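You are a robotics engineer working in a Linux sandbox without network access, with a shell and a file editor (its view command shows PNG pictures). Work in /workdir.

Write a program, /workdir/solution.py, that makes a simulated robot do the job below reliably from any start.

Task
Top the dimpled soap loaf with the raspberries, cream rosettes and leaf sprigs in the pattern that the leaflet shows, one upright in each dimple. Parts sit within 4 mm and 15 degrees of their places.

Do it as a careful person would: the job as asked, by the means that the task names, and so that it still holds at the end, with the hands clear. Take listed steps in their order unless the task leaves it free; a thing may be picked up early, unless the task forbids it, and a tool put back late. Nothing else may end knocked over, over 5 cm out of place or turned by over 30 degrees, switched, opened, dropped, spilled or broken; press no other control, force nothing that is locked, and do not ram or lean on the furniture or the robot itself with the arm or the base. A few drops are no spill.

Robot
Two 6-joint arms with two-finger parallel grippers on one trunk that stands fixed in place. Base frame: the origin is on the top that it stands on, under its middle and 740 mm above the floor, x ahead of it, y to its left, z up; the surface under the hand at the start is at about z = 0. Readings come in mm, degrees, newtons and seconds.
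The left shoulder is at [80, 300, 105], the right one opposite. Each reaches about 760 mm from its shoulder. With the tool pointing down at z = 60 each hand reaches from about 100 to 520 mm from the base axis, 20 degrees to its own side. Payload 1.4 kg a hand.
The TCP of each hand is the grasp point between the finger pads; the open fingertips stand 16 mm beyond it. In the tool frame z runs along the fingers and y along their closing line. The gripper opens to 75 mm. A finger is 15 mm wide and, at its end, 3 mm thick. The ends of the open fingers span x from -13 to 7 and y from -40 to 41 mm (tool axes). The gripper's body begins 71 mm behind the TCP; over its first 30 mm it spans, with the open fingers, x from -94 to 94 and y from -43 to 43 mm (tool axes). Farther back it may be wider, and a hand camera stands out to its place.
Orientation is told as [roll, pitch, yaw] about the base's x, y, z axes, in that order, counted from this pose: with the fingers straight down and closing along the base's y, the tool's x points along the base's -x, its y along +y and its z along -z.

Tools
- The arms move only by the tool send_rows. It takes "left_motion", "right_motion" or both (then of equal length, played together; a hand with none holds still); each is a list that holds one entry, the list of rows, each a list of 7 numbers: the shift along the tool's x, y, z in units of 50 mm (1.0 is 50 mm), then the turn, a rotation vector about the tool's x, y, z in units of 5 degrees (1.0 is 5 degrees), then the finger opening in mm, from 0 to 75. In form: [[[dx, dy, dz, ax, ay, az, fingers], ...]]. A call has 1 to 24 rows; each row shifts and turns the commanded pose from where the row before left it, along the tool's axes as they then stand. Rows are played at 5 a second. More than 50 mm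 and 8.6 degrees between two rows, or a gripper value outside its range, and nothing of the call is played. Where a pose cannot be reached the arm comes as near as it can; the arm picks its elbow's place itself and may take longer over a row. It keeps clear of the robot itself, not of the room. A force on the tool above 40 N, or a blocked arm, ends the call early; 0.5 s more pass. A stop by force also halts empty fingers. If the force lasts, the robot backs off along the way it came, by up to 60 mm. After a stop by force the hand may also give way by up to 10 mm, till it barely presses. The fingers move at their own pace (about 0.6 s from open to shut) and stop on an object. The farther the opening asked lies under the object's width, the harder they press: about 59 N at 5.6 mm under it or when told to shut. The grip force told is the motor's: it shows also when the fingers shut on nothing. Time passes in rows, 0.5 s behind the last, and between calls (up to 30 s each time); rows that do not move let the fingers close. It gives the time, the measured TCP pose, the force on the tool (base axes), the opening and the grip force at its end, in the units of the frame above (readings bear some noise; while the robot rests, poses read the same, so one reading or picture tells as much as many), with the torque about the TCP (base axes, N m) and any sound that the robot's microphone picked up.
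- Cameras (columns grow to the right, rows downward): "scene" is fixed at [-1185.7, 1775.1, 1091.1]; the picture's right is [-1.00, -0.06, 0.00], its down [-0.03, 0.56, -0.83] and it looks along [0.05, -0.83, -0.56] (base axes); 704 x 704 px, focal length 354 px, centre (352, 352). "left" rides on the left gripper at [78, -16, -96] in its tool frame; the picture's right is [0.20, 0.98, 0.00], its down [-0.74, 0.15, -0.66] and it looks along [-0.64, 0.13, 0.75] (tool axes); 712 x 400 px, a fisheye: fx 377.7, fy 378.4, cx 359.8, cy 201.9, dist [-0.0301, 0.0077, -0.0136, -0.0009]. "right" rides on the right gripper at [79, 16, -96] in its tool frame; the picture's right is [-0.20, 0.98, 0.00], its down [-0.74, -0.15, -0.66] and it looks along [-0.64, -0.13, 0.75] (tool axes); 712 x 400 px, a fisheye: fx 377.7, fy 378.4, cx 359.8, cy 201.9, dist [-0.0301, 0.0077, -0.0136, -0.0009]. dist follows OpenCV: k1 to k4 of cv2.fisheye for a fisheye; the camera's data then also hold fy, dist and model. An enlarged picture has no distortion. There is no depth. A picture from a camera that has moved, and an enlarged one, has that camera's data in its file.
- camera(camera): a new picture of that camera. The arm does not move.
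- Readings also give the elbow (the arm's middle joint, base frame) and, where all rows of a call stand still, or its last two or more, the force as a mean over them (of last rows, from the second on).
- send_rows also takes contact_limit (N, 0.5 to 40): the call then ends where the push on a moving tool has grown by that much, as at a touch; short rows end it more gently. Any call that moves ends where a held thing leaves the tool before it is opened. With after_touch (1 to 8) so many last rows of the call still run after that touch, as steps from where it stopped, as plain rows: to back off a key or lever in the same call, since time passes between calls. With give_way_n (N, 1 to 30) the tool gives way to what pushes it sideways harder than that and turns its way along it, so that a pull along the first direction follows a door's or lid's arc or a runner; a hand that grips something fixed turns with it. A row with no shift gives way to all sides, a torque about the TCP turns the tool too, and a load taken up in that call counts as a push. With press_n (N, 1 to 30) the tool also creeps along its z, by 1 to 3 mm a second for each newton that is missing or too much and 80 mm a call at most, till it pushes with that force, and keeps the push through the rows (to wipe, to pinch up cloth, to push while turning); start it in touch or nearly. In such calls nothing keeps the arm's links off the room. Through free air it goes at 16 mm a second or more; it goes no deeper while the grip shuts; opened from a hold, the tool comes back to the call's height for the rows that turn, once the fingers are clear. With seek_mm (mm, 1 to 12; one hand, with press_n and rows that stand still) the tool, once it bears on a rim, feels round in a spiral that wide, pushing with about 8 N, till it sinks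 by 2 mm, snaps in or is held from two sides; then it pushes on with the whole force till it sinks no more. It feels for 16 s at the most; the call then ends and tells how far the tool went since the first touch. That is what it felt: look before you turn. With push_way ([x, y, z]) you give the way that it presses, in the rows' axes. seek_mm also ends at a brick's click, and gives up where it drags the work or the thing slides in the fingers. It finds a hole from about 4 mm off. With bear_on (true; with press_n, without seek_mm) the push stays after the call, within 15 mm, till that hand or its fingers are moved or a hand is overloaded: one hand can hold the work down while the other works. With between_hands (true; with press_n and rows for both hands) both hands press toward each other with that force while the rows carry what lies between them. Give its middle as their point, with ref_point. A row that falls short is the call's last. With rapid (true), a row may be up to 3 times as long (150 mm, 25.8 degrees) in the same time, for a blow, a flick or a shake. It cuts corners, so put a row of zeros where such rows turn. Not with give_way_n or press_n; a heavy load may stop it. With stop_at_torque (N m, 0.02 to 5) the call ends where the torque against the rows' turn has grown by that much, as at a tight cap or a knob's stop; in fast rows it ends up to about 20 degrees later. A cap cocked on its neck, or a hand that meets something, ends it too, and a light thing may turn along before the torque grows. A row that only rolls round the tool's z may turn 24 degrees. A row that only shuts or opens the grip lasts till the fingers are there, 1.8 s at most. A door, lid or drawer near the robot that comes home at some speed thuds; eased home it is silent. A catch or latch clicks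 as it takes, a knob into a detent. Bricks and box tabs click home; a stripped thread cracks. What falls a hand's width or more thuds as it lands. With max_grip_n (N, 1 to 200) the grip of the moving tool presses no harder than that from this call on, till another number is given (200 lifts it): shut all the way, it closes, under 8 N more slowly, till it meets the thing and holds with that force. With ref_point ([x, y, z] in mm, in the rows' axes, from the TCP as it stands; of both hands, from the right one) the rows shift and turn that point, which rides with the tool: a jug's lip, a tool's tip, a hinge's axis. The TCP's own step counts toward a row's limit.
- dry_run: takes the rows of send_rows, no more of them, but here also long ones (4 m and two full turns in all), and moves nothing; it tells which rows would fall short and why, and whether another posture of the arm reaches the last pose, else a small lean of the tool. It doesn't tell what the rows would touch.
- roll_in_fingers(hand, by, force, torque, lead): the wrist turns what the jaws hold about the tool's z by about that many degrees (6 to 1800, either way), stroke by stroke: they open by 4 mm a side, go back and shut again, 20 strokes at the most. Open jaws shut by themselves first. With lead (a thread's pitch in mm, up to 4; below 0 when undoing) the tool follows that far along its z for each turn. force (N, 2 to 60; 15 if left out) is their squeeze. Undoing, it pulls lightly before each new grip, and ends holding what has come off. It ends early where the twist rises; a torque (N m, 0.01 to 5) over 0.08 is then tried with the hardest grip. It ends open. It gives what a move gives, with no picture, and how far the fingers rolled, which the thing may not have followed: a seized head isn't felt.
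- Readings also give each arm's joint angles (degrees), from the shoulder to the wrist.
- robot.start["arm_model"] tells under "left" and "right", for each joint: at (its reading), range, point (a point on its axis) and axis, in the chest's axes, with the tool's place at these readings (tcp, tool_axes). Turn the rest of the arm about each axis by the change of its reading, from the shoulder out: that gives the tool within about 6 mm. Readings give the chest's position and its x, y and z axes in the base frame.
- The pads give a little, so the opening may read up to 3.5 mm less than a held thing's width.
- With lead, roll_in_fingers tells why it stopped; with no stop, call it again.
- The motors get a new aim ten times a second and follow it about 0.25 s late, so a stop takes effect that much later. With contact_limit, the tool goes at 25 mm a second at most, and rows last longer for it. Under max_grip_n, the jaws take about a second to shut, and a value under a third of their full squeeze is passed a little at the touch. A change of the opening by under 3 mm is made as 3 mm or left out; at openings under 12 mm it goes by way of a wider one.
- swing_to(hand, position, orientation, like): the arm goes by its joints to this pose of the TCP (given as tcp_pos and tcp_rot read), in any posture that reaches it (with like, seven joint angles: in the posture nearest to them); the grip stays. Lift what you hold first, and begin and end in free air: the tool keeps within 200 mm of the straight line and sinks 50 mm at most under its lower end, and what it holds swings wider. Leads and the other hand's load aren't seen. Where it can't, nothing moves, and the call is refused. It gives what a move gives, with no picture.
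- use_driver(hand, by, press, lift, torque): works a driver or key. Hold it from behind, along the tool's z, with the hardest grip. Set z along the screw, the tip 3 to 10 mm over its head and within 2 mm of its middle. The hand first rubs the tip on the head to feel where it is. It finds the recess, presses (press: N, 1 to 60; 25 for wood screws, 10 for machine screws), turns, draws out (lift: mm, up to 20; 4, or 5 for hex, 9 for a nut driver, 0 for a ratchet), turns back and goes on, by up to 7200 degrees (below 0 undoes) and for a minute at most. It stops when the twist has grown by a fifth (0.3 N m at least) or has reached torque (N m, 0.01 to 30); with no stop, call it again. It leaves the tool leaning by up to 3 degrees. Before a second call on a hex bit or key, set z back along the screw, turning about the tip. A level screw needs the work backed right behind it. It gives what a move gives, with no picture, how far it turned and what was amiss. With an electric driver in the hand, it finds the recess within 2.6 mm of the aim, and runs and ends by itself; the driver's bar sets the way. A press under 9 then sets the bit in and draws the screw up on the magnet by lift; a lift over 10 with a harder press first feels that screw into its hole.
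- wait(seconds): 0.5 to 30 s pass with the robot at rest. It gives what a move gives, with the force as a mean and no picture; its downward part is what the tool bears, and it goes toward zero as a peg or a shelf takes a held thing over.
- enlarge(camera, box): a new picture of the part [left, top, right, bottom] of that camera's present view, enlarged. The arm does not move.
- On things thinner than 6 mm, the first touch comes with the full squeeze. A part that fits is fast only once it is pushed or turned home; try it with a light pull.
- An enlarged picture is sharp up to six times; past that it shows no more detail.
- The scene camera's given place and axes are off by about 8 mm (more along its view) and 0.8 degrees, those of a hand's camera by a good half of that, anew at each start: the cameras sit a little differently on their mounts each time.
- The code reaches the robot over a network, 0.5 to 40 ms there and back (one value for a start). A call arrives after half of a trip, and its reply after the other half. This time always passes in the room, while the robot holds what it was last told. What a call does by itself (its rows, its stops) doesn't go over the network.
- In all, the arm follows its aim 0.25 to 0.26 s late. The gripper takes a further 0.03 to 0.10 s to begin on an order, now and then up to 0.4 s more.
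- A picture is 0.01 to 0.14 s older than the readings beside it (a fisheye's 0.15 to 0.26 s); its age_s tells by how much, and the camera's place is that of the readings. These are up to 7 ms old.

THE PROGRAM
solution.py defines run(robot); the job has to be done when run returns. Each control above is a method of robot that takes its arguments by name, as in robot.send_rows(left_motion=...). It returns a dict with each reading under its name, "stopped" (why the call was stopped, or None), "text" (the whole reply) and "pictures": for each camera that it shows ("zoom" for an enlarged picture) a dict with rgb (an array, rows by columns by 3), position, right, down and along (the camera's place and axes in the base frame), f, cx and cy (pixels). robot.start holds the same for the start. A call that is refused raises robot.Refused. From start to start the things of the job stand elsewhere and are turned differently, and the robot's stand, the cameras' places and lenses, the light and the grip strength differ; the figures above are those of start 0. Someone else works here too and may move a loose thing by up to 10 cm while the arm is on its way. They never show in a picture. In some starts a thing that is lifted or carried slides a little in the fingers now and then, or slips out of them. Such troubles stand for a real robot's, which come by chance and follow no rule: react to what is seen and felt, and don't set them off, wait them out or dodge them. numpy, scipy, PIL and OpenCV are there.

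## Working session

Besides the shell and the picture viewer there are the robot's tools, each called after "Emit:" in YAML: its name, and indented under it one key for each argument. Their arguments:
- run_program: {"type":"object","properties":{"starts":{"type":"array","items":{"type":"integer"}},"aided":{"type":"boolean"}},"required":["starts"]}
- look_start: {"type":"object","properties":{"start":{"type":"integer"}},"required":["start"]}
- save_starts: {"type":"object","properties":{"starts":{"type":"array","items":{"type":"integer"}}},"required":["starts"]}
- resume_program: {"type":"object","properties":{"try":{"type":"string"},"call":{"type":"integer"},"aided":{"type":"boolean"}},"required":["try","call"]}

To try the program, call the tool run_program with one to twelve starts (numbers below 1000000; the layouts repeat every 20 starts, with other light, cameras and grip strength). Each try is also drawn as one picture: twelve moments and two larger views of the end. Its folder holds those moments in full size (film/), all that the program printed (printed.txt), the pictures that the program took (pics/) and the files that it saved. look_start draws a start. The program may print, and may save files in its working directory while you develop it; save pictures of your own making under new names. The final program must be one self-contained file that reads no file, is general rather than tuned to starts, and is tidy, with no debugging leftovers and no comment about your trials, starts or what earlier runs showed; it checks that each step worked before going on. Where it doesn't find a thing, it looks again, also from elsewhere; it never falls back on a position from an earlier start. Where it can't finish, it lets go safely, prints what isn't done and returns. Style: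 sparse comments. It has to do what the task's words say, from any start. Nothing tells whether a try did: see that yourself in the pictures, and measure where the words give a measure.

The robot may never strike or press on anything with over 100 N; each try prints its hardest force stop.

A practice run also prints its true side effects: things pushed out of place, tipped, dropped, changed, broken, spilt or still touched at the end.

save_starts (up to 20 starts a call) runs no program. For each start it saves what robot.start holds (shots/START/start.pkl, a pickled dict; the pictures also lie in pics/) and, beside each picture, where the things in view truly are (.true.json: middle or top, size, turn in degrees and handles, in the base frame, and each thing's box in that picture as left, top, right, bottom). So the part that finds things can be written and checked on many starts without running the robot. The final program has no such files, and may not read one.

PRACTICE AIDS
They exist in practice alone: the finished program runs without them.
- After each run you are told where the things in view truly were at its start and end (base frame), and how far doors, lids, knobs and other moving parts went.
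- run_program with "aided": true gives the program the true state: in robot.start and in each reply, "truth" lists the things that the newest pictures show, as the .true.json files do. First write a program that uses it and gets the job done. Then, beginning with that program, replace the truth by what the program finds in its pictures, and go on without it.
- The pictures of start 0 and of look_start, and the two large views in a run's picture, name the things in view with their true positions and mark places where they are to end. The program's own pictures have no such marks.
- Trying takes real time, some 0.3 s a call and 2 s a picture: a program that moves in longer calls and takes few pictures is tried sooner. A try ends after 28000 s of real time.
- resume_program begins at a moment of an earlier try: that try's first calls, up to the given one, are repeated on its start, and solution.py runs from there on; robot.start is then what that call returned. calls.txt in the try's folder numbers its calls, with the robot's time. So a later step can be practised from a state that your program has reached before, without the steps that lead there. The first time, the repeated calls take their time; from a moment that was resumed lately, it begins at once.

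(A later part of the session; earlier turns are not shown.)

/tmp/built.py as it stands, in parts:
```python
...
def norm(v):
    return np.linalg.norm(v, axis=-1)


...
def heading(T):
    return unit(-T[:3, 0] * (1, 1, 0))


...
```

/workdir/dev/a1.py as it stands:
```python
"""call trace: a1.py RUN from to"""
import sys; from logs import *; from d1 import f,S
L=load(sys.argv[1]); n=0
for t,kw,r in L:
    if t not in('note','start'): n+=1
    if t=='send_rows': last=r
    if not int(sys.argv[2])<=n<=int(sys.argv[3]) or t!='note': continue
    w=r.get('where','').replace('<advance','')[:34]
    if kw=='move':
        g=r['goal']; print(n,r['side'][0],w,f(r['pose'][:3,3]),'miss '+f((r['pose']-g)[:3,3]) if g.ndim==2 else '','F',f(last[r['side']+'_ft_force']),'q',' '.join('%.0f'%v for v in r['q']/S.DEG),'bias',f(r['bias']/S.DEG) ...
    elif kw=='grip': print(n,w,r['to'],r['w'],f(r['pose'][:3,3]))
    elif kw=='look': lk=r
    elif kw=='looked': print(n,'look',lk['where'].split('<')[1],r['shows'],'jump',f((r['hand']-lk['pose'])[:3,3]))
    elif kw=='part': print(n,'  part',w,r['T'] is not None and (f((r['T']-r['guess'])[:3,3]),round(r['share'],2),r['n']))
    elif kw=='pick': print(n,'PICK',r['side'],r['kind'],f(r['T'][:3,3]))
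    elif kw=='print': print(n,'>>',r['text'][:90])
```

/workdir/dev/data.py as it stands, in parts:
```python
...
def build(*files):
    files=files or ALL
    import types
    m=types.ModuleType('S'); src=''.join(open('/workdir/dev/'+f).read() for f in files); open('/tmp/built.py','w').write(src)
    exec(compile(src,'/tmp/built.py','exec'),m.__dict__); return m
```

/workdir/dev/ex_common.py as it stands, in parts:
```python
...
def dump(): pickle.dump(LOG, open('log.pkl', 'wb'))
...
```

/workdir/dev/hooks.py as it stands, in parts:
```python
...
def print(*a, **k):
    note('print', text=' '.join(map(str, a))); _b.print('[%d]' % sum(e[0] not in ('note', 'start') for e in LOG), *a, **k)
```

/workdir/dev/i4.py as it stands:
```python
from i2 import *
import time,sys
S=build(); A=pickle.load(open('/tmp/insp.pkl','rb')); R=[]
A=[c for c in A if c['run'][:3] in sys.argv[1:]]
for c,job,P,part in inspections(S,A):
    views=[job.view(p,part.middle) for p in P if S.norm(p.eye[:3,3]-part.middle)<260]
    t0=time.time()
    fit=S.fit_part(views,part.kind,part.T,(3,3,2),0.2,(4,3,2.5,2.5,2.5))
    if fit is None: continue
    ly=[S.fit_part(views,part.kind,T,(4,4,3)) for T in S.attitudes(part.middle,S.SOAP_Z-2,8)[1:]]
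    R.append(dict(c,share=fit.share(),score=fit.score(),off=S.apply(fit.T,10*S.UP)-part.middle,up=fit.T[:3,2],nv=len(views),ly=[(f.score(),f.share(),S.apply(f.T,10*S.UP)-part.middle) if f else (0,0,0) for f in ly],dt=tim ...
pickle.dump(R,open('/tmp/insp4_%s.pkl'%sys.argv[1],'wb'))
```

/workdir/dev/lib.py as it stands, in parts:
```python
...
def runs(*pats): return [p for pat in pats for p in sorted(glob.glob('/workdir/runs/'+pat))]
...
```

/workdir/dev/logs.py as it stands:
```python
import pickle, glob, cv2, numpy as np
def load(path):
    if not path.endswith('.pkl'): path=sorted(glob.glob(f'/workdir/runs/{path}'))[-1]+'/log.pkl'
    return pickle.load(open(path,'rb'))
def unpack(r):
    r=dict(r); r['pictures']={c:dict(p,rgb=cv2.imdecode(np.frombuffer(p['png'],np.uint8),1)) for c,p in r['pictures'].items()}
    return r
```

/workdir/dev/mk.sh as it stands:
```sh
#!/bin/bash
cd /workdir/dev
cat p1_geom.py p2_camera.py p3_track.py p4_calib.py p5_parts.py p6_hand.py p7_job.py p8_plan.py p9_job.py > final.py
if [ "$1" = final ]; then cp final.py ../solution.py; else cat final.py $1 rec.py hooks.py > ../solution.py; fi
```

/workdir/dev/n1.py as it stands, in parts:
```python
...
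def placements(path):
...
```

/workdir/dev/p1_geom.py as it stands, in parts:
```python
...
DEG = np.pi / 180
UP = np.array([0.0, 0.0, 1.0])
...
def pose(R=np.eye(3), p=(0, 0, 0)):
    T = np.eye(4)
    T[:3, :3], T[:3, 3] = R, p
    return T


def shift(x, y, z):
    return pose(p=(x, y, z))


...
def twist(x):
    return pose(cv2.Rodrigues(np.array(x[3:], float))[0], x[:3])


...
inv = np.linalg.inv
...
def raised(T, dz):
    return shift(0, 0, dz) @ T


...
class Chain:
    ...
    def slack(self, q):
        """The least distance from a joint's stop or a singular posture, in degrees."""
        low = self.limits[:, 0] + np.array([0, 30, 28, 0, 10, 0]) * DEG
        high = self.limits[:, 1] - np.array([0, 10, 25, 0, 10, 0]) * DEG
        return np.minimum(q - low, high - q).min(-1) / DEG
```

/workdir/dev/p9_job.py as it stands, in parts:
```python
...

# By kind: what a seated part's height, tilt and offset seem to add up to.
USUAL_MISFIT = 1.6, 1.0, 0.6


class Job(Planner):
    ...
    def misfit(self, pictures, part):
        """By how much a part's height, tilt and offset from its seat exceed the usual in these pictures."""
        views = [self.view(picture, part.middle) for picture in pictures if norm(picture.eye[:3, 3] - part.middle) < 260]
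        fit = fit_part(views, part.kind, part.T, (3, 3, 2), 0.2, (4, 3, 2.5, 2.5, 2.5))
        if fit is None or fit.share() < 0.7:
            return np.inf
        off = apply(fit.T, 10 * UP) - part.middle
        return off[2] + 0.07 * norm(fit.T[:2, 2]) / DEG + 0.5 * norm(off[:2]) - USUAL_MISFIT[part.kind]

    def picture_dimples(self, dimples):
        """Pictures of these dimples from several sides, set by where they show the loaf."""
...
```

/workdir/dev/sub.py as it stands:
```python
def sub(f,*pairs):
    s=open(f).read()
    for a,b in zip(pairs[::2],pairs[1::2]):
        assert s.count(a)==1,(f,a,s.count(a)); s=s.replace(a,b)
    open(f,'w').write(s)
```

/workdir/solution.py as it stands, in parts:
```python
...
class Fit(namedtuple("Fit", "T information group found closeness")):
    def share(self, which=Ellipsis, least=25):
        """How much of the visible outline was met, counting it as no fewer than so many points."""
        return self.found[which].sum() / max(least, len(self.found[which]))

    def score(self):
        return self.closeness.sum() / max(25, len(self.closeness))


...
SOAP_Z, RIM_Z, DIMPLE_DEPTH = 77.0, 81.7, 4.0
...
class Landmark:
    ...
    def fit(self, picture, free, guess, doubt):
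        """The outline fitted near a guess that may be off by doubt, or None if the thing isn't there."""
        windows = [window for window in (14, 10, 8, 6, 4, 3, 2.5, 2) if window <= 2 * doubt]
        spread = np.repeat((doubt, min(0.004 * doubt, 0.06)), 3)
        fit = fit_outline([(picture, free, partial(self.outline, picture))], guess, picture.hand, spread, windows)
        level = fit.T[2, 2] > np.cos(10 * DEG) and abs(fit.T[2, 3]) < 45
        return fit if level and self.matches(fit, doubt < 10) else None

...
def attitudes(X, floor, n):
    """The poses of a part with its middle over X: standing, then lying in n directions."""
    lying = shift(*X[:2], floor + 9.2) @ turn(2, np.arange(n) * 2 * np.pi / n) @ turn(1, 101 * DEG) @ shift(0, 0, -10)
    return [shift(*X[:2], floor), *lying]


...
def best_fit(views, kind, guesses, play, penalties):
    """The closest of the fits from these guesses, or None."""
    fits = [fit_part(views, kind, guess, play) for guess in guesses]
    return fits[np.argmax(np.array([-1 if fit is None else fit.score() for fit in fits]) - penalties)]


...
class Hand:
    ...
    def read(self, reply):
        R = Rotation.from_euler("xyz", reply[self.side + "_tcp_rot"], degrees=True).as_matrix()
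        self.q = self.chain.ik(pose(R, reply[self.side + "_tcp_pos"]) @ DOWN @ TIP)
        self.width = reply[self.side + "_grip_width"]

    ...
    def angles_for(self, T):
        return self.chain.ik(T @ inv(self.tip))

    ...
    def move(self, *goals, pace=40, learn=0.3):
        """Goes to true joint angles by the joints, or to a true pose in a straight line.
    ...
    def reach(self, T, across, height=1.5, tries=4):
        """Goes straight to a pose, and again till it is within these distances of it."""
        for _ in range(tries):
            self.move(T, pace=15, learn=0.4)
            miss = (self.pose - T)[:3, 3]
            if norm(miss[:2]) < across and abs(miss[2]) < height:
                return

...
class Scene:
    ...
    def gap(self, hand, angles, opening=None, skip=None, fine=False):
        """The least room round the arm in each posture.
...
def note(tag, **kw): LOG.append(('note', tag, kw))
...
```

```bash
cd /workdir/dev; python a1.py ../runs/019_start65 140 186 | cut -c1-150 | grep -v best_fit; echo; python a1.py ../runs/019_start71 312 350 | cut -c1-150| grep -v best_fit
```

```text
140 r reach<approach<pick (114.7 82.5 42.9) miss ( 0.2  1.6 -1.4) F ( 1.1  5.5 -0.2) q 83 36 58 88 1 -0 bias ( 0.3 -0.0  0.3  0.1  0.2  0.1)
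141 look approach ['tray0'] jump (-0.0 -1.2 -1.3)
141   part locate<approach<pick ('( 0.0  0.0  0.0)', np.float64(1.0), 69)
142 r reach<approach<pick (115.2 81.7 32.6) miss ( 0.4  0.5  0.3) F (-0.2  3.7  0.5) q 83 36 60 86 1 -0 bias ( 0.2 -0.0  0.2  0.1  0.1  0.1)
143 r reach<pick (115.2 81.8  8.8) miss ( 0.4  0.5  0.5) F ( 0.1  0.1  0.5) q 83 37 64 80 1 -0 bias ( 0.2 -0.1  0.3  0.0  0.1  0.0)
144 pick 0 20.1 (115.2 81.9  8.1)
145 look measure_grip ['tray0'] jump ( 0.8  1.7  0.8)
146 r pick (116.4 84.8 35.8) miss ( 0.5  1.2 -1.2) F ( 0.2 -0.1 -0.5) q 83 36 59 86 1 -0 bias ( 0.2 -0.0  0.2 -0.0  0.1  0.0)
147 r travel<carry<place (392.4 -127.3 120.1)  F (-3.3 -1.7 -1.4) q 29 22 61 88 1 -1 bias ( 0.2 -0.1  0.3  0.0  0.1 -0.0)
148 look carry ['loaf'] jump (-2.4  0.0  3.5)
149 r reach<place (392.5 -126.5 93.4) miss (-0.8 -0.5  1.0) F (-0.3  0.4  0.5) q 29 22 68 81 1 -0 bias ( 0.1 -0.2  0.4 -0.0  0.1  0.0)
150 look place ['loaf'] jump ( 0.7 -1.2 -0.1)
151 r reach<lower<place (395.1 -125.4 85.9) miss (-0.2 -0.5  0.4) F ( 0.2 -0.9 -0.1) q 29 23 68 81 1 0 bias ( 0.1 -0.1  0.3  0.1  0.0  0.1)
152 r lower<place (393.7 -124.8 81.3) miss (-0.7  0.6 -0.5) F ( 1.4  0.5  0.9) q 29 22 70 79 1 -0 bias ( 0.1 -0.1  0.3  0.1  0.0  0.1)
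153 r reach<lower<place (392.2 -125.6 80.5) miss ( 1.3  1.6  0.2) F ( 0.8  0.3  1.2) q 29 22 71 78 2 0 bias ( 0.2 -0.0  0.1  0.1  0.1  0.1)
154 >> the right hand was stopped: stopped in row 2 (right hand): the held thing left the tool; t
155 recover 0 18.3 (390.3 -127.6 81.5)
156 r travel<carry<place (257.9 -117.0 119.4)  F ( 1.4  0.6 -0.1) q 44 -1 90 83 1 -0 bias ( 0.1  0.1  0.1  0.0  0.0  0.0)
157 look carry ['loaf'] jump ( 0.9  0.8 -2.5)
158 r reach<place (257.3 -118.1 92.1) miss ( 0.7 -0.9 -0.2) F ( 0.9  0.3  0.5) q 44 -2 96 77 1 -0 bias ( 0.1  0.0  0.2 -0.0  0.1  0.1)
159 look place ['loaf'] jump (-0.9 -0.2  0.0)
160 r reach<lower<place (257.9 -115.2 85.4) miss (-0.4  0.3 -0.2) F ( 0.2  0.0  1.5) q 44 -1 97 76 1 -0 bias ( 0.1 -0.0  0.2 -0.0  0.0  0.1)
161 r lower<place (257.4 -116.5 82.8) miss (-0.2 -0.3  1.0) F ( 0.5  0.1  0.8) q 44 -1 97 75 1 -0 bias ( 0.1 -0.0  0.2 -0.0  0.0  0.1)
162 r reach<lower<place (256.2 -117.8 82.7) miss ( 1.5  1.1  2.4) F ( 0.3  0.6  0.2) q 44 -2 99 74 1 0 bias ( 0.0 -0.1  0.1 -0.1 -0.0  0.1)
163 r reach<lower<place (256.1 -118.0 82.5) miss ( 1.4  1.0  2.2) F (-0.2  0.0  2.7) q 44 -2 99 74 1 0 bias ( 0.0 -0.1 -0.0 -0.1 -0.1  0.1)
164 r reach<place (255.6 -116.6 90.7) miss (-1.0  0.5 -1.7) F (-0.5  0.0 -0.4) q 45 -2 96 77 1 -0 bias ( 0.1 -0.0  0.0 -0.1 -0.1  0.0)
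165 look place ['loaf'] jump (-0.3 -0.5 -0.0)
166 r reach<lower<place (258.8 -117.6 85.3) miss ( 0.5 -2.1 -0.2) F ( 0.1  0.4  0.2) q 44 -1 96 76 1 -0 bias (-0.1 -0.0  0.1 -0.1 -0.2 -0.1)
167 r reach<lower<place (258.2 -114.7 85.5) miss (-0.1  0.7 -0.0) F (-0.5 -0.8 -1.3) q 44 -1 96 76 1 0 bias (-0.0  0.0  0.0 -0.0 -0.2  0.0)
168 r lower<place (258.6 -115.2 84.3) miss ( 1.0  0.9  2.5) F (-1.4  1.0  2.2) q 44 -1 97 75 1 -0 bias (-0.0  0.0  0.0 -0.0 -0.2  0.0)
169 r reach<lower<place (257.7 -115.9 84.0) miss ( 3.1  2.9  3.7) F ( 0.4  1.6  4.0) q 44 -2 98 74 1 -0 bias (-0.0 -0.2 -0.2 -0.2 -0.2  0.0)
170 r reach<lower<place (257.6 -116.1 83.8) miss ( 2.9  2.8  3.5) F ( 0.1 -0.1  3.5) q 44 -2 98 74 1 -0 bias (-0.0 -0.3 -0.3 -0.4 -0.2  0.0)
171 place 24.7 24.9 (255.9 -117.7 81.7)
172 r place (254.0 -119.4 111.0) miss (-1.9 -1.8 -2.7) F (-0.1 -0.3 -0.7) q 44 -2 91 82 1 -0 bias (-0.0 -0.2 -0.2 -0.3 -0.2  0.0)
173 look place ['loaf'] jump ( 0.0 -0.2  0.0)
173   part locate<place ('( 4.6  3.6  0.0)', np.float64(0.96), 73)
173 PICK right 0 (82.8 114.9  4.0)
174 r travel<approach<pick (82.7 113.6 95.2)  F (-0.4 -4.6 -0.9) q 83 38 43 101 1 64 bias (-0.0 -0.1 -0.3 -0.1 -0.2 -0.0)
175 approach<pick 29 28.8 (82.7 113.5 94.9)
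176 look approach ['tray0'] jump ( 0.2  0.4 -0.7)
176   part locate<approach<pick ('( 0.0 -0.0  0.0)', np.float64(1.0), 70)
177 r reach<approach<pick (82.5 110.7 41.2) miss (-0.3 -3.6 -3.1) F ( 0.6  0.9 -0.2) q 83 37 57 89 2 65 bias (-0.0 -0.1 -0.1 -0.1 -0.1  0.0)
178 r reach<approach<pick (82.5 111.8 41.7) miss (-0.3 -2.5 -2.6) F (-0.4 -0.6 -0.4) q 83 37 56 89 1 64 bias (-0.1 -0.1  0.1 -0.1 -0.1 -0.1)
179 look approach ['tray0'] jump (-1.0  0.1 -0.4)
179   part locate<approach<pick ('( 0.0  0.0  0.0)', np.float64(1.0), 69)
180 r reach<approach<pick (82.8 113.6 33.5) miss (-0.7 -0.9  1.2) F ( 0.5  4.1  1.3) q 83 37 58 87 2 64 bias (-0.1 -0.0 -0.1  0.1 -0.2 -0.1)
181 r reach<pick (83.2 113.5  8.4) miss (-0.3 -1.1  0.1) F (-0.6 -0.1  1.0) q 83 38 62 82 2 64 bias (-0.0 -0.1 -0.1  0.2 -0.1 -0.0)
182 pick 0 18.9 (84.1 114.3  5.7)
183 look measure_grip ['tray0'] jump ( 0.8  0.5  0.6)
184 r pick (85.1 115.7 30.9) miss ( 0.2  0.8 -3.5) F ( 0.4  0.5 -0.4) q 83 38 58 86 2 64 bias (-0.0  0.1 -0.1  0.1 -0.1 -0.0)
185 r travel<carry<place (392.4 -126.9 119.4)  F ( 1.1  1.3  0.1) q 29 22 61 89 -0 -10 bias (-0.1  0.1 -0.1  0.1 -0.1 -0.0)
186 look carry ['loaf'] jump (-0.7  0.4  2.3)

312 r travel<approach<pick (218.9 -345.5 119.9)  F (-0.8  1.6 -1.1) q -19 -13 100 94 -3 6 bias (-0.1 -0.3  0.5 -0.3 -0.0 -0.2)
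313 approach<pick 29 27.3 (218.9 -345.8 119.8)
314 look approach ['tray1'] jump (-0.3  0.0 -0.2)
314   part locate<approach<pick ('( 0.0  0.0  0.0)', np.float64(0.96), 74)
315 r reach<approach<pick (220.8 -344.5 46.0) miss (-0.1 -0.2  0.7) F (-1.0  0.7 -0.1) q -17 -11 115 76 -2 7 bias (-0.2 -0.3  0.4 -0.2 -0.0 -0.2)
316 look approach ['tray1'] jump (-0.3 -0.4  0.1)
316   part locate<approach<pick ('( 0.0  0.0 -0.0)', np.float64(0.95), 73)
317 r reach<approach<pick (220.7 -344.6 34.1) miss ( 0.2 -0.4  0.8) F (-0.1  0.0  0.8) q -17 -11 118 73 -2 7 bias (-0.3 -0.1  0.3 -0.0 -0.1 -0.3)
318 r reach<pick (221.0 -343.4  9.7) miss ( 0.6  0.7  0.4) F (-1.3 -0.3  1.8) q -17 -9 122 67 -2 7 bias (-0.1 -0.1  0.2  0.0 -0.0 -0.2)
319 pick 0 19.7 (219.6 -343.4  8.3)
320 look measure_grip ['tray1'] jump ( 0.2 -0.0  0.1)
321 r pick (220.2 -344.1 36.1) miss ( 0.4 -0.6 -0.3) F (-0.1  0.8 -0.9) q -17 -11 118 73 -2 7 bias (-0.1 -0.1  0.2 -0.0 -0.0 -0.3)
322 r travel<carry<place (176.4 44.0 120.5)  F (-0.3 -1.8 -1.2) q 71 20 63 86 0 9 bias (-0.1 -0.1  0.2 -0.1  0.0 -0.1)
323 look carry ['loaf'] jump (-0.3 -0.2  0.2)
324 r reach<place (175.2 43.3 90.5) miss (-2.2  0.2 -1.1) F ( 0.1 -0.6  0.3) q 71 20 70 80 -0 9 bias ( 0.0 -0.1  0.3 -0.1  0.0  0.1)
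325 r reach<place (176.9 43.1 92.0) miss (-0.5  0.0  0.4) F (-0.3  2.1  0.2) q 71 20 70 80 -0 9 bias ( 0.0 -0.2  0.4 -0.2  0.0  0.2)
326 look place ['loaf'] jump ( 0.1  0.3 -1.1)
327 r reach<lower<place (175.9 39.8 84.9) miss ( 0.2  0.0  0.1) F ( 0.4  0.7 -1.0) q 71 20 72 79 -0 8 bias ( 0.1 -0.0  0.2  0.0  0.1  0.1)
328 r lower<place (174.4 38.9 82.1) miss (-0.8 -0.0  0.9) F ( 0.3  1.2  0.5) q 71 19 74 77 -1 9 bias ( 0.1 -0.0  0.2  0.0  0.1  0.1)
329 r reach<lower<place (174.2 38.7 81.9) miss ( 1.0  3.2  2.3) F ( 1.2  1.5  3.2) q 71 18 75 76 -0 9 bias ( 0.2 -0.2  0.3 -0.2  0.2  0.1)
330 r reach<lower<place (174.0 37.2 81.6) miss ( 0.7  1.7  2.0) F (-0.2 -0.3  1.0) q 71 18 75 76 -0 9 bias ( 0.2 -0.3  0.3 -0.3  0.3  0.2)
331 r reach<place (173.8 36.6 90.8) miss (-0.8 -1.2 -0.8) F (-0.4 -1.8 -1.3) q 71 19 72 80 -1 9 bias ( 0.2 -0.4  0.4 -0.3  0.1  0.1)
332 look place ['loaf'] jump ( 0.2  0.4  0.3)
333 r reach<lower<place (175.4 39.9 90.3) miss (-0.2  0.0 -0.5) F (-0.9 -1.1  0.3) q 71 19 71 80 -1 9 bias ( 0.2 -0.3  0.4 -0.3  0.1  0.1)
334 r lower<place (174.6 37.6 85.2) miss (-0.6 -1.4 -1.9) F ( 0.3  1.3  0.3) q 71 19 72 79 -0 9 bias ( 0.2 -0.3  0.4 -0.3  0.1  0.1)
335 r reach<lower<place (172.3 35.3 84.2) miss (-0.9 -0.2 -1.4) F ( 0.7  0.8 -0.2) q 71 19 73 79 -0 9 bias ( 0.2 -0.2  0.3 -0.1  0.1  0.2)
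336 r reach<lower<place (172.9 34.8 84.7) miss (-0.3 -0.7 -0.9) F (-0.5  0.3 -0.7) q 71 18 74 78 -0 9 bias ( 0.2 -0.1  0.3 -0.1  0.1  0.2)
337 place 26.7 26.7 (173.2 34.8 84.5)
338 r place (172.9 34.6 116.2) miss (-0.2 -0.3 -0.3) F (-0.7 -0.5 -1.2) q 71 18 67 85 -0 9 bias ( 0.2 -0.1  0.3 -0.1  0.1  0.2)
339 look place ['loaf'] jump (-0.1 -0.6  0.1)
339   part locate<place ('(-1.3 -2.7 -0.0)', np.float64(0.93), 72)
339 PICK right 1 (220.7 -253.1  4.0)
340 r travel<approach<pick (218.9 -252.7 121.1)  F ( 0.3  0.1  0.2) q 14 -13 100 93 -3 7 bias ( 0.3 -0.3  0.4 -0.0  0.1  0.3)
341 look approach ['tray1'] jump (-0.8  0.1 -0.3)
341   part locate<approach<pick ('( 0.0 -0.0  0.0)', np.float64(1.0), 73)
342 r reach<approach<pick (221.4 -252.9 45.3) miss (-0.6 -0.6  0.0) F (-0.3 -0.7  1.4) q 14 -11 115 76 -2 7 bias ( 0.1 -0.3  0.4 -0.0  0.0  0.1)
343 look approach ['tray1'] jump ( 0.2 -0.7  0.3)
343   part locate<approach<pick ('( 0.0  0.0  0.0)', np.float64(0.92), 73)
344 r reach<approach<pick (221.3 -252.7 33.2) miss (-0.9 -0.5 -0.1) F ( 1.1 -0.3  0.2) q 15 -10 118 73 -2 7 bias ( 0.2 -0.3  0.4  0.0  0.1  0.1)
345 r reach<pick (222.2 -252.0  9.9) miss ( 0.0  0.2  0.6) F ( 0.0  0.6  1.1) q 14 -8 122 66 -2 7 bias ( 0.2 -0.4  0.4  0.1  0.1  0.3)
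346 pick 0 20.3 (221.1 -252.0  8.9)
347 look measure_grip ['tray1'] jump ( 0.6  0.3 -0.4)
348 r pick (222.1 -251.3 36.0) miss ( 0.4  0.4 -0.4) F ( 1.5  0.6 -0.4) q 14 -11 117 73 -2 7 bias ( 0.2 -0.4  0.4  0.0  0.1  0.3)
349 r travel<carry<place (199.3 -20.9 119.9)  F (-1.7 -3.4 -3.4) q 63 8 78 83 -0 8 bias ( 0.3 -0.3  0.3 -0.0  0.2  0.3)
350 look carry ['loaf'] jump (-0.6 -1.5  0.3)
```

```bash
cd /workdir/dev; cat > n5.py <<'E'
from n1 import *
import pickle
A=[c for p in runs(*sys.argv[1:]) for c in placements(p)]
pickle.dump(A,open('/tmp/pl.pkl','wb'))
E
python n5.py '014*' '015*' '016*' '017*' '018*' '019*'; python - <<'E'
from lib import *
import pickle, collections
S=build(); A=[c for c in pickle.load(open('/tmp/pl.pkl','rb')) if not c.get('forced')]
print(len(A))
T=collections.defaultdict(list)
for c in A:
    way=np.sign(c['lean'])*S.heading(c['G']); d=(c['pose']-c['G'])[:3,3]; c['along']=d@way; c['side_']=d@np.cross(S.UP,way); c['up']=d[2]
    c['tray']=2<c['pick']['T'][2,3]<8; c['htilt']=np.degrees(np.arcsin(-c['G'][2,0]))
    T[(c['kind'],int(np.sign(c['lean'])),c['tray'])].append(c)
for k in sorted(T):
    B=T[k]; print(k,len(B),'perch',[int(c['tilt']) for c in B if c.get('tilt',0)>=3],'unk',sum('tilt' not in c for c in B),'high',sum(c['up']>1.8 for c in B),'up',np.percentile([c['up'] for c in B],[10,50,90]),'along',np.percentile([c['along'] for c in B],[10,50,90]))
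for c in A:
    if c.get('tilt',0)>=3 or c['up']>1.6: print(c['run'],c['n'],c['side'][0],'RWL'[c['kind']],c['goal'],'lean',np.sign(c['lean']),'tray',c['tray'],'htilt %.0f'%c['htilt'],'al %.1f side %.1f up %.1f'%(c['along'],c['side_'],c['up']),'tilt',c.get('tilt'),'r %.0f'%S.norm(c['G'][:2,3]-(80,300*(1 if c['side']=='left' else -1))))
E
```

```text
550Traceback (most recent call last):
  File "/workdir/dev/n5.py", line 3, in <module>
    A=[c for p in runs(*sys.argv[1:]) for c in placements(p)]
                                               ~~~~~~~~~~^^^
  File "/workdir/dev/n1.py", line 27, in placements
    if kw=='lowered': cur.update(G=r['G'],lean=r['lean'],pose=r['pose'],held=r['held'],n=n); out.append(cur)
                                               ~^^^^^^^^
KeyError: 'lean'
Traceback (most recent call last):
  File "<stdin>", line 7, in <module>
KeyError: 'G'
```

```bash
cd /workdir/dev; python n5.py '017*' '018*' '019*'; cat > n6.py <<'E'
from lib import *
import pickle, collections
S=build(); A=[c for c in pickle.load(open('/tmp/pl.pkl','rb')) if not c.get('forced')]
print(len(A))
T=collections.defaultdict(list)
for c in A:
    way=np.sign(c['lean'])*S.heading(c['G']); d=(c['pose']-c['G'])[:3,3]; c['along']=d@way; c['side_']=d@np.cross(S.UP,way); c['up']=d[2]
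    c['tray']=bool(2<c['pick']['T'][2,3]<8); c['htilt']=np.degrees(np.arcsin(-c['G'][2,0]))
    T[(c['kind'],int(np.sign(c['lean'])),c['tray'])].append(c)
for k in sorted(T):
    B=T[k]; print(k,len(B),'perch',[int(c['tilt']) for c in B if c.get('tilt',0)>=3],'unk',sum('tilt' not in c for c in B),'high',sum(c['up']>1.8 for c in B),'up',np.percentile([c['up'] for c in B],[10,50,90]),'along',np.percentile([c['along'] for c in B],[10,50,90]))
for c in A:
    if c.get('tilt',0)>=3 or c['up']>1.6: print(c['run'],c['n'],c['side'][0],'RWL'[c['kind']],c['goal'],'lean',np.sign(c['lean']),'tray',c['tray'],'htilt %.0f'%c['htilt'],'al %.1f side %.1f up %.1f'%(c['along'],c['side_'],c['up']),'tilt',c.get('tilt'),'r %.0f'%S.norm(c['G'][:2,3]-(80,300*(1 if c['side']=='left' else -1))))
E
python n6.py
```

```text
692
(0, -1, False) 34 perch [18, 21, 14, 20, 23, 22, 21, 20, 25, 21, 21, 14, 13] unk 0 high 3 up [-0.9  0.1  1.7] along [ 0.4  2.1  3.1]
(0, -1, True) 186 perch [18, 18] unk 0 high 8 up [-0.4  0.4  1.2] along [ 0.8  1.6  2.3]
(0, 1, False) 18 perch [12, 12] unk 0 high 2 up [ 0.1  0.5  1.5] along [ 0.7  1.7  2.9]
(0, 1, True) 56 perch [] unk 0 high 1 up [-0.2  0.4  1.1] along [ 0.3  1.5  2.5]
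(1, -1, False) 16 perch [11, 11, 18] unk 0 high 1 up [-0.1  0.4  1.0] along [ 1.1  1.7  2.6]
(1, -1, True) 128 perch [21, 21] unk 0 high 0 up [-0.5  0.2  0.9] along [ 0.8  1.5  2.2]
(1, 1, False) 17 perch [12, 13, 14, 13, 14] unk 0 high 1 up [-0.3  0.4  1.5] along [-0.6  2.2  3.2]
(1, 1, True) 55 perch [] unk 0 high 0 up [-0.2  0.4  1.2] along [-0.5  1.0  2.0]
(2, -1, False) 14 perch [180, 180, 180, 17] unk 7 high 1 up [-0.2  0.3  0.8] along [ 1.2  2.6  3.0]
(2, -1, True) 110 perch [12] unk 30 high 5 up [-0.7  0.0  0.9] along [ 1.4  2.0  2.7]
(2, 1, False) 15 perch [180] unk 9 high 2 up [ 0.1  0.8  1.9] along [-0.2  2.0  3.2]
(2, 1, True) 43 perch [73] unk 16 high 0 up [-0.1  0.6  1.3] along [ 0.0  1.3  2.5]
start21 374 r W 18 lean 1.0 tray True htilt -10 al 1.6 side 0.3 up 1.6 tilt 0 r 412
start21 688 l W 15 lean 1.0 tray False htilt 10 al 2.8 side -0.4 up -0.1 tilt 12 r 382
start21 813 l W 15 lean 1.0 tray False htilt 10 al 3.1 side -1.2 up 0.5 tilt 13 r 383
start21 921 l W 15 lean 1.0 tray False htilt 10 al 3.3 side -0.3 up 0.7 tilt 14 r 382
start22 232 l R 4 lean 1.0 tray True htilt 0 al -0.1 side -0.3 up 1.6 tilt 0 r 171
start22 666 r L 2 lean 1.0 tray False htilt 18 al 3.2 side -0.8 up 2.0 tilt None r 381
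start24 103 l R 6 lean -1.0 tray False htilt 20 al 1.8 side 0.3 up -0.5 tilt 18 r 416
start24 138 l R 14 lean -1.0 tray False htilt 20 al 2.2 side 0.2 up -0.5 tilt 21 r 393
start24 158 l R 1 lean -1.0 tray False htilt 10 al 1.9 side -0.1 up -0.8 tilt 14 r 352
start24 180 l R 8 lean -1.0 tray False htilt 10 al 2.8 side 0.1 up -1.1 tilt 20 r 357
start24 201 l R 10 lean -1.0 tray False htilt 10 al 3.4 side -0.1 up 0.4 tilt 23 r 314
start24 221 l R 17 lean -1.0 tray False htilt 10 al 2.9 side -0.6 up -0.5 tilt 22 r 332
start24 241 l R 4 lean -1.0 tray False htilt 10 al 2.4 side -0.1 up -0.3 tilt 21 r 281
start24 262 l R 12 lean -1.0 tray False htilt 10 al 3.1 side 0.0 up 0.1 tilt 20 r 287
start24 553 r L 5 lean -1.0 tray True htilt 20 al 0.1 side 0.6 up 2.0 tilt 0 r 483
start24 628 r L 9 lean -1.0 tray True htilt 10 al 2.4 side -0.4 up 1.9 tilt 0 r 381
start25 307 r R 17 lean -1.0 tray True htilt 10 al 1.8 side 0.2 up 1.8 tilt 0 r 306
start26 133 l R 6 lean -1.0 tray False htilt 10 al 3.1 side -0.1 up -1.9 tilt 25 r 443
start26 262 l R 14 lean -1.0 tray False htilt 10 al 2.6 side -0.3 up -0.2 tilt 21 r 396
start26 300 l R 8 lean -1.0 tray False htilt 10 al 3.1 side -0.1 up -1.2 tilt 21 r 364
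start26 409 l R 4 lean -1.0 tray False htilt -1 al 3.4 side -0.6 up -1.0 tilt 14 r 262
start29 380 l W 3 lean -1.0 tray False htilt 20 al 2.7 side -0.3 up -0.1 tilt 11 r 325
start29 710 l W 3 lean -1.0 tray False htilt 20 al 1.7 side 0.2 up 0.4 tilt 11 r 325
start29 806 r R 6 lean -1.0 tray False htilt 20 al -0.0 side 0.4 up 1.8 tilt 13 r 346
start29 858 r R 8 lean -1.0 tray False htilt 10 al 0.8 side -0.1 up 1.9 tilt 0 r 402
start31 169 l R 1 lean -1.0 tray True htilt 20 al 1.0 side -0.2 up 1.9 tilt 0 r 421
start31 286 l R 14 lean -1.0 tray False htilt 20 al 1.5 side -0.1 up 1.7 tilt 0 r 410
start33 613 l L 13 lean -1.0 tray False htilt 20 al 2.6 side 0.6 up -0.1 tilt 180 r 424
start33 799 r L 13 lean -1.0 tray False htilt 20 al 1.4 side 0.2 up 0.5 tilt 180 r 361
start33 902 r L 13 lean -1.0 tray False htilt 20 al 2.7 side -0.0 up 0.4 tilt 180 r 361
start33 960 r L 13 lean 1.0 tray False htilt 10 al 3.6 side 0.5 up 0.4 tilt 180 r 359
start35 133 l R 14 lean -1.0 tray True htilt 30 al 1.6 side 0.2 up 2.2 tilt 0 r 493
start35 364 l R 12 lean -1.0 tray False htilt 10 al -0.3 side 0.2 up 2.2 tilt 0 r 309
start39 751 l W 18 lean 1.0 tray False htilt -10 al 2.8 side 0.8 up -0.1 tilt 13 r 267
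start39 902 l W 18 lean 1.0 tray False htilt -0 al 3.4 side -0.8 up 0.5 tilt 14 r 266
start24 741 r R 10 lean 1.0 tray False htilt 18 al 3.1 side -0.2 up -0.0 tilt 12 r 426
start24 850 r R 10 lean 1.0 tray False htilt 10 al 2.9 side 0.0 up 3.8 tilt 12 r 424
start39 261 l R 12 lean 1.0 tray True htilt 0 al 0.7 side 0.0 up 1.9 tilt 0 r 236
start39 981 l L 9 lean -1.0 tray False htilt 20 al -0.8 side 0.6 up 3.4 tilt 17 r 354
start41 263 r R 10 lean -1.0 tray False htilt 20 al 0.7 side 0.4 up 1.8 tilt 0 r 357
start43 832 r L 9 lean -1.0 tray True htilt 20 al 1.7 side -0.4 up 2.0 tilt 0 r 449
start43 857 r L 2 lean -1.0 tray True htilt 20 al 1.3 side 0.1 up 1.8 tilt None r 416
start45 180 r R 14 lean -1.0 tray True htilt 20 al 0.9 side 0.6 up 2.2 tilt 0 r 357
start48 560 l W 0 lean -1.0 tray False htilt 30 al 2.3 side 0.8 up 1.9 tilt 18 r 503
start50 659 r L 13 lean 1.0 tray False htilt -0 al -0.4 side -0.4 up 1.6 tilt 0 r 222
start52 515 r L 16 lean -1.0 tray True htilt 10 al -1.1 side 0.2 up 3.0 tilt 12 r 308
start52 644 r L 16 lean 1.0 tray False htilt -0 al -2.1 side -0.3 up 2.7 tilt 0 r 310
start52 805 r W 7 lean 1.0 tray False htilt 0 al -2.7 side 0.7 up 2.0 tilt 0 r 221
start54 236 l R 17 lean 1.0 tray True htilt 0 al 2.4 side -0.4 up 1.6 tilt 0 r 235
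start54 409 r W 3 lean -1.0 tray True htilt 10 al 2.1 side -0.2 up 1.7 tilt 0 r 396
start54 820 l R 14 lean 1.0 tray False htilt 0 al 0.4 side 0.3 up 2.1 tilt 0 r 345
start61 289 r W 11 lean -1.0 tray True htilt 10 al 0.4 side 0.3 up 1.7 tilt 0 r 395
start61 289 r W 11 lean -1.0 tray True htilt 10 al 0.4 side 0.3 up 1.7 tilt 0 r 395
start65 170 r R 4 lean -1.0 tray True htilt 11 al -1.3 side -0.0 up 3.5 tilt 18 r 254
start65 170 r R 4 lean -1.0 tray True htilt 11 al -1.3 side -0.0 up 3.5 tilt 18 r 254
start65 574 r L 13 lean 1.0 tray True htilt 18 al 4.3 side -1.1 up 1.4 tilt 73 r 386
start70 105 l R 6 lean -1.0 tray True htilt 19 al 1.6 side 0.3 up 2.4 tilt 0 r 455
start70 105 l R 6 lean -1.0 tray True htilt 19 al 1.6 side 0.3 up 2.4 tilt 0 r 455
start71 336 r W 11 lean -1.0 tray True htilt 10 al 3.4 side 0.1 up -0.9 tilt 21 r 351
start71 336 r W 11 lean -1.0 tray True htilt 10 al 3.4 side 0.1 up -0.9 tilt 21 r 351
```

```bash
cd /workdir/dev; cat replay.py; cat ex12.py; cat k4.py; cat sub.py; ls ../runs/019_start65; head -5 ../runs/019_start65/calls.txt
```

```text
"""re-runs a try's own program on its recorded replies, up to a call"""
from logs import *
import types, os
np.set_printoptions(precision=1,suppress=True,linewidth=190,floatmode='fixed',sign=' ')
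class Stop(BaseException): pass
class Replay:
    class Refused(Exception): pass
    def __init__(s,L,upto): s.calls=[e for e in L if e[0] not in('note','start')]; s.start=unpack(L[0][2]); s.n=0; s.upto=upto
    def __getattr__(s,name):
        def call(**kw):
            if s.n>=min(s.upto,len(s.calls)): raise Stop
            t,k,r=s.calls[s.n]; assert t==name,(s.n,t,name); s.n+=1
            return unpack(r)
        return call
def replay(run,upto,patch=None,src=None):
    path=sorted(glob.glob('/workdir/runs/'+run))[-1]
    src=src or open(path+'/solution.py').read().split('# ---- development only')[0]
    S=types.ModuleType('S'); S.note=lambda *a,**k:None; S.print=lambda *a,**k:None; exec(compile(src,'sol','exec'),S.__dict__)
    robot=Replay(load(path+'/log.pkl'),upto); job=S.Job(robot); S.Stop=Stop; S.robot=robot
    if patch: patch(S,job)
    try: job.work()
    except Stop: pass
    return S,job

# ---- experiment: the job with forced drops
_rng = [None]; _n = [0]; _when = {}
_carry = Job.carry
def _dropping(self, hand, goal):
    if _rng[0] is None:
        _rng[0] = np.random.default_rng(int(abs(hand.pose[0, 3]) * 1000))
        for k, w in zip([_rng[0].integers(1, 15), _rng[0].integers(17, 21)], _rng[0].permutation([_rng[0].choice([0, 0.4, 0.6]), _rng[0].choice([0.8, 1])])): _when[k] = w
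    _n[0] += 1
    if _n[0] in _when and isinstance(goal, int):
        self.employ(hand)
        G = self.setting(hand, goal, hand.held.T)[1]
        way = G is not None and self.route(hand, hand.angles_for(self.above(hand, G)))
        if way:
            w = _when[_n[0]]
            if w == 0 or len(way) > 2: hand.move(way[0])
            else:
                hand.move(*way[:-1]) if way[:-1] else None
                hand.move(hand.angles + w * (way[-1] - hand.angles))
            if w == 1: hand.move(shift(*_rng[0].uniform(-14, 14, 2), 3) @ hand.pose)
            T = hand.pose @ turn(1, _rng[0].choice([-1, 1]) * 0.3)
            if hand.slack(hand.angles_for(T)) > 0 and self.scene.gap(hand, hand.angles_for(T)) > 8: hand.move(T)
            hand.grip(45); note('dropped', kind=hand.held.kind, at=hand.pose[:3, 3])
            raise Mishap('forced drop of %s at %s' % (NAMES[hand.held.kind], hand.pose[:3, 3].round()))
    return _carry(self, hand, goal)
Job.carry = _dropping

_lower = Job.lower; _m = [0]; _perch = []
def _perching(self, hand, G, lean):
    if not _perch: _perch.extend(_rng[0].choice(np.arange(1, 19), 2, replace=False))
    _m[0] += 1
    if _m[0] not in _perch: return _lower(self, hand, G, lean)
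    a = _rng[0].uniform(0, 7); r = _rng[0].uniform(4, 6.5)
    hand.reach(shift(r * np.cos(a), r * np.sin(a), 3.5) @ G, 1, 1, 3); note('perched', at=G[:3, 3]); return True
Job.lower = _perching
"""a job in the state that was logged at a picture"""
from lib import *
def state(S,d,job=None,after=True):
    class R: pass
    R.start=d['start']; job=job or S.Job(R); sc=job.scene
    r=[r for k,r in d['after'] if k=='looked'][0]; s=r['scene']
    for m,T in zip([sc.loaf,sc.card]+sc.trays,[s['loaf'],s['card']]+s['trays']): m.T,m.lost=T,T is None
    sc.pattern=s['pattern']; sc.topped=set(s['topped']); sc.loose=[S.Part(k,T.copy()) for k,T in s['loose']]
    for h,(side,a) in zip(job.hands,d['others']):
        h.q=a-h.offset(a); h.sightings=20; h.held=None
    hand=job.hands[d['side']=='right']; hand.camera.mount=d['mount']; hand.camera.cast=d['cast']; hand.opening=d['w']
    p=d['pic'](); p.put(r['hand']); p.shows=[dict(loaf=sc.loaf,tray0=sc.trays[0],tray1=sc.trays[1])[n] for n in r['shows']]
    return job,hand,p
if __name__=='__main__':
    import sys
    S=build(); job=None
    for d in looks(S,runs(sys.argv[1])[0]):
        if int(sys.argv[2])<=d['n']<=int(sys.argv[3]):
            job,hand,p=state(S,d,job); sc=job.scene; job.upset=np.zeros(3)
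            robot=sc.robot_bodies(hand); others=[q.body() for q in sc.parts() if q.on_loaf]
            print(d['n'],job.missing(),[(k,X.round()) for k,X in S.spot_parts(p,p.free(robot+others),S.SOAP_Z) if sc.loaf.under(X)])
            n=len(sc.loose); job.note_parts(hand,p); print('   ',[(q.kind,q.middle) for q in sc.loose[n:]])
def sub(f,*pairs):
    s=open(f).read()
    for a,b in zip(pairs[::2],pairs[1::2]):
        assert s.count(a)==1,(f,a,s.count(a)); s=s.replace(a,b)
    open(f,'w').write(s)
calls.txt
film
film.png
log.pkl
pics
printed.txt
solution.py
1 4.1 s send_rows
2 7.9 s send_rows
3 10.6 s send_rows
4 15.8 s send_rows
5 15.8 s camera
```

```bash
cd /workdir/dev; for f in p5_parts p6_hand p7_job p8_plan p9_job; do cp $f.py old/${f}_019.py; done
python - <<'E'
from sub import sub
sub('p9_job.py',
'''# By kind: what a seated part's height, tilt and offset seem to add up to.
USUAL_MISFIT = 1.6, 1.0, 0.6
''','''# By kind: what a seated part's height, tilt and offset seem to add up to,
# and by how much its outline fits better as standing than as lying.
USUAL_MISFIT = 1.6, 1.0, 0.6
STANDING_LEAD = -0.04, 0.02, 0.06
''',
'''        if fit is None or fit.share() < 0.7:
            return np.inf
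''','''        if fit is None or fit.share() < 0.7:
            return np.inf
        lying = best_fit(views, part.kind, attitudes(part.middle, SOAP_Z - 2, 12)[1:], (4, 4, 3), 0)
        if lying is not None and fit.score() - lying.score() < STANDING_LEAD[part.kind]:
            return np.inf
''')
E
cat > ex13.py <<'E'

# ---- experiment: parts let go so that they topple at their dimples
_rng = [None]; _lower = Job.lower; _m = [0]; _tip = []
def _toppling(self, hand, G, lean):
    if not _tip:
        _rng[0] = np.random.default_rng(int(abs(hand.pose[0, 3]) * 1000))
        _tip.extend([_rng[0].integers(1, 9), _rng[0].integers(9, 15), _rng[0].integers(15, 20)])
    _m[0] += 1
    if _m[0] not in _tip: return _lower(self, hand, G, lean)
    foot = shift(*(G @ hand.held.T)[:3, 3]); axis = np.cross(UP, heading(G)) * np.sign(lean)
    for extra in ((38, 45, 26)[hand.held.kind] + _rng[0].uniform(-5, 5)) * np.array([1, -1.4, 0.8, 0.6, 0.4]):
        T = shift(*_rng[0].uniform(-2, 2, 2), 8) @ foot @ twist(np.r_[0, 0, 0, axis * extra * DEG]) @ inv(foot) @ G
        A = hand.angles_for(np.array([T, raised(T, 15), raised(T, 32)]))
        if hand.slack(A).min() > 1 and self.scene.gap(hand, A, 30, foot[:3, 3] + 10 * UP, fine=True).min() > 1:
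            hand.move(raised(hand.pose, 15)); hand.move(raised(T, 20), pace=20); hand.reach(T, 1.5, 1.5, 2)
            note('perched', at=G[:3, 3]); print('forced tip', 'RWL'[hand.held.kind], round(extra)); return True
    _tip.append(_m[0] + 1)
    return _lower(self, hand, G, lean)
Job.lower = _toppling
E
./mk.sh ex13.py; python -c "
import ast;ast.parse(open('../solution.py').read())"; grep -n "def twist" -A8 p1_geom.py; cat mock.py | head -30
```

```text
43:def twist(x):
44-    return pose(cv2.Rodrigues(np.array(x[3:], float))[0], x[:3])
45-
46-
47-def untwist(T):
48-    return np.concatenate([T[..., :3, 3], Rotation.from_matrix(T[..., :3, :3]).as_rotvec()], -1)
49-
50-
51-inv = np.linalg.inv
import sys,pickle,numpy as np,importlib.util
spec=importlib.util.spec_from_file_location('sol','/workdir/solution.py'); S=importlib.util.module_from_spec(spec); spec.loader.exec_module(S)
class M:
    Refused=Exception
    def __init__(s):
        s.start=pickle.load(open('../shots/0/start.pkl','rb')); s.r=dict(s.start); s.r['stopped']=None
        s.T={h:S.pose(S.Rotation.from_euler('xyz',s.r[h+'_tcp_rot'],degrees=True).as_matrix(),s.r[h+'_tcp_pos'])@S.DOWN for h in('left','right')}
    def send_rows(s,**k):
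        for h in s.T:
            for r in k.get(h+'_motion',[[]])[0]: s.T[h]=s.T[h]@S.twist(np.array(r[:6])*([50]*3+[5*S.DEG]*3))
            s.r[h+'_tcp_pos']=s.T[h][:3,3]; s.r[h+'_tcp_rot']=S.Rotation.from_matrix((s.T[h]@S.DOWN)[:3,:3]).as_euler('xyz',degrees=True)
        return dict(s.r)
    def camera(s,camera): print(camera,s.r[camera+'_tcp_pos'],s.r[camera+'_tcp_rot']); return dict(s.r)
S._run(M())
```

```bash
cd /workdir/dev; sed -i 's/S.SOAP_Z-2,8)/S.SOAP_Z-2,12)/' i4.py; (timeout 570 python i4.py 019 & timeout 570 python i4.py 018; wait); cat > i5.py <<'E'
import pickle, numpy as np, sys
np.set_printoptions(precision=2,suppress=True,linewidth=190)
R=[c for a in sys.argv[1:] for c in pickle.load(open('/tmp/insp4_%s.pkl'%a,'rb'))]
for c in R:
    c['d']=c['score']-max(l[0] for l in c['ly'])
    if c['run']=='019_start65' and c['dimple']==13: c['tilt']=73
for kind in range(3):
    B=[c for c in R if c['kind']==kind and c['tilt']<3]
    print('RWL'[kind],len(B),'diff',np.percentile([c['d'] for c in B],[0,1,2,10,50,90]),'score',np.percentile([c['score'] for c in B],[0,2,10,50,90]),'share',np.percentile([c['share'] for c in B],[0,2,10,50,90]))
for c in R:
    if c['tilt']>30: print(c['run'],c['n'],'RWL'[c['kind']],c['dimple'],c['single'],c['nv'],'d %.2f score %.2f share %.2f'%(c['d'],c['score'],c['share']),c['tilt'],c['off'],'%.1f'%c['value'])
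E
python i5.py 018 019
```

```text
R 231 diff [-0.03 -0.02 -0.01  0.01  0.04  0.08] score [0.47 0.49 0.53 0.58 0.65] share [0.76 0.77 0.82 0.88 0.94]
W 174 diff [0.03 0.05 0.06 0.09 0.13 0.17] score [0.48 0.54 0.56 0.62 0.68] share [0.85 0.86 0.88 0.92 0.96]
L 144 diff [0.08 0.11 0.11 0.14 0.2  0.26] score [0.53 0.54 0.56 0.61 0.65] share [0.81 0.82 0.86 0.91 0.94]
019_start65 602 L 13 False 8 d -0.08 score 0.40 share 0.62 73 [-0.78 -0.03  1.34] inf
019_start65 621 L 13 True 4 d -0.01 score 0.46 share 0.72 73 [-0.92 -0.37 -0.09] 0.1
```

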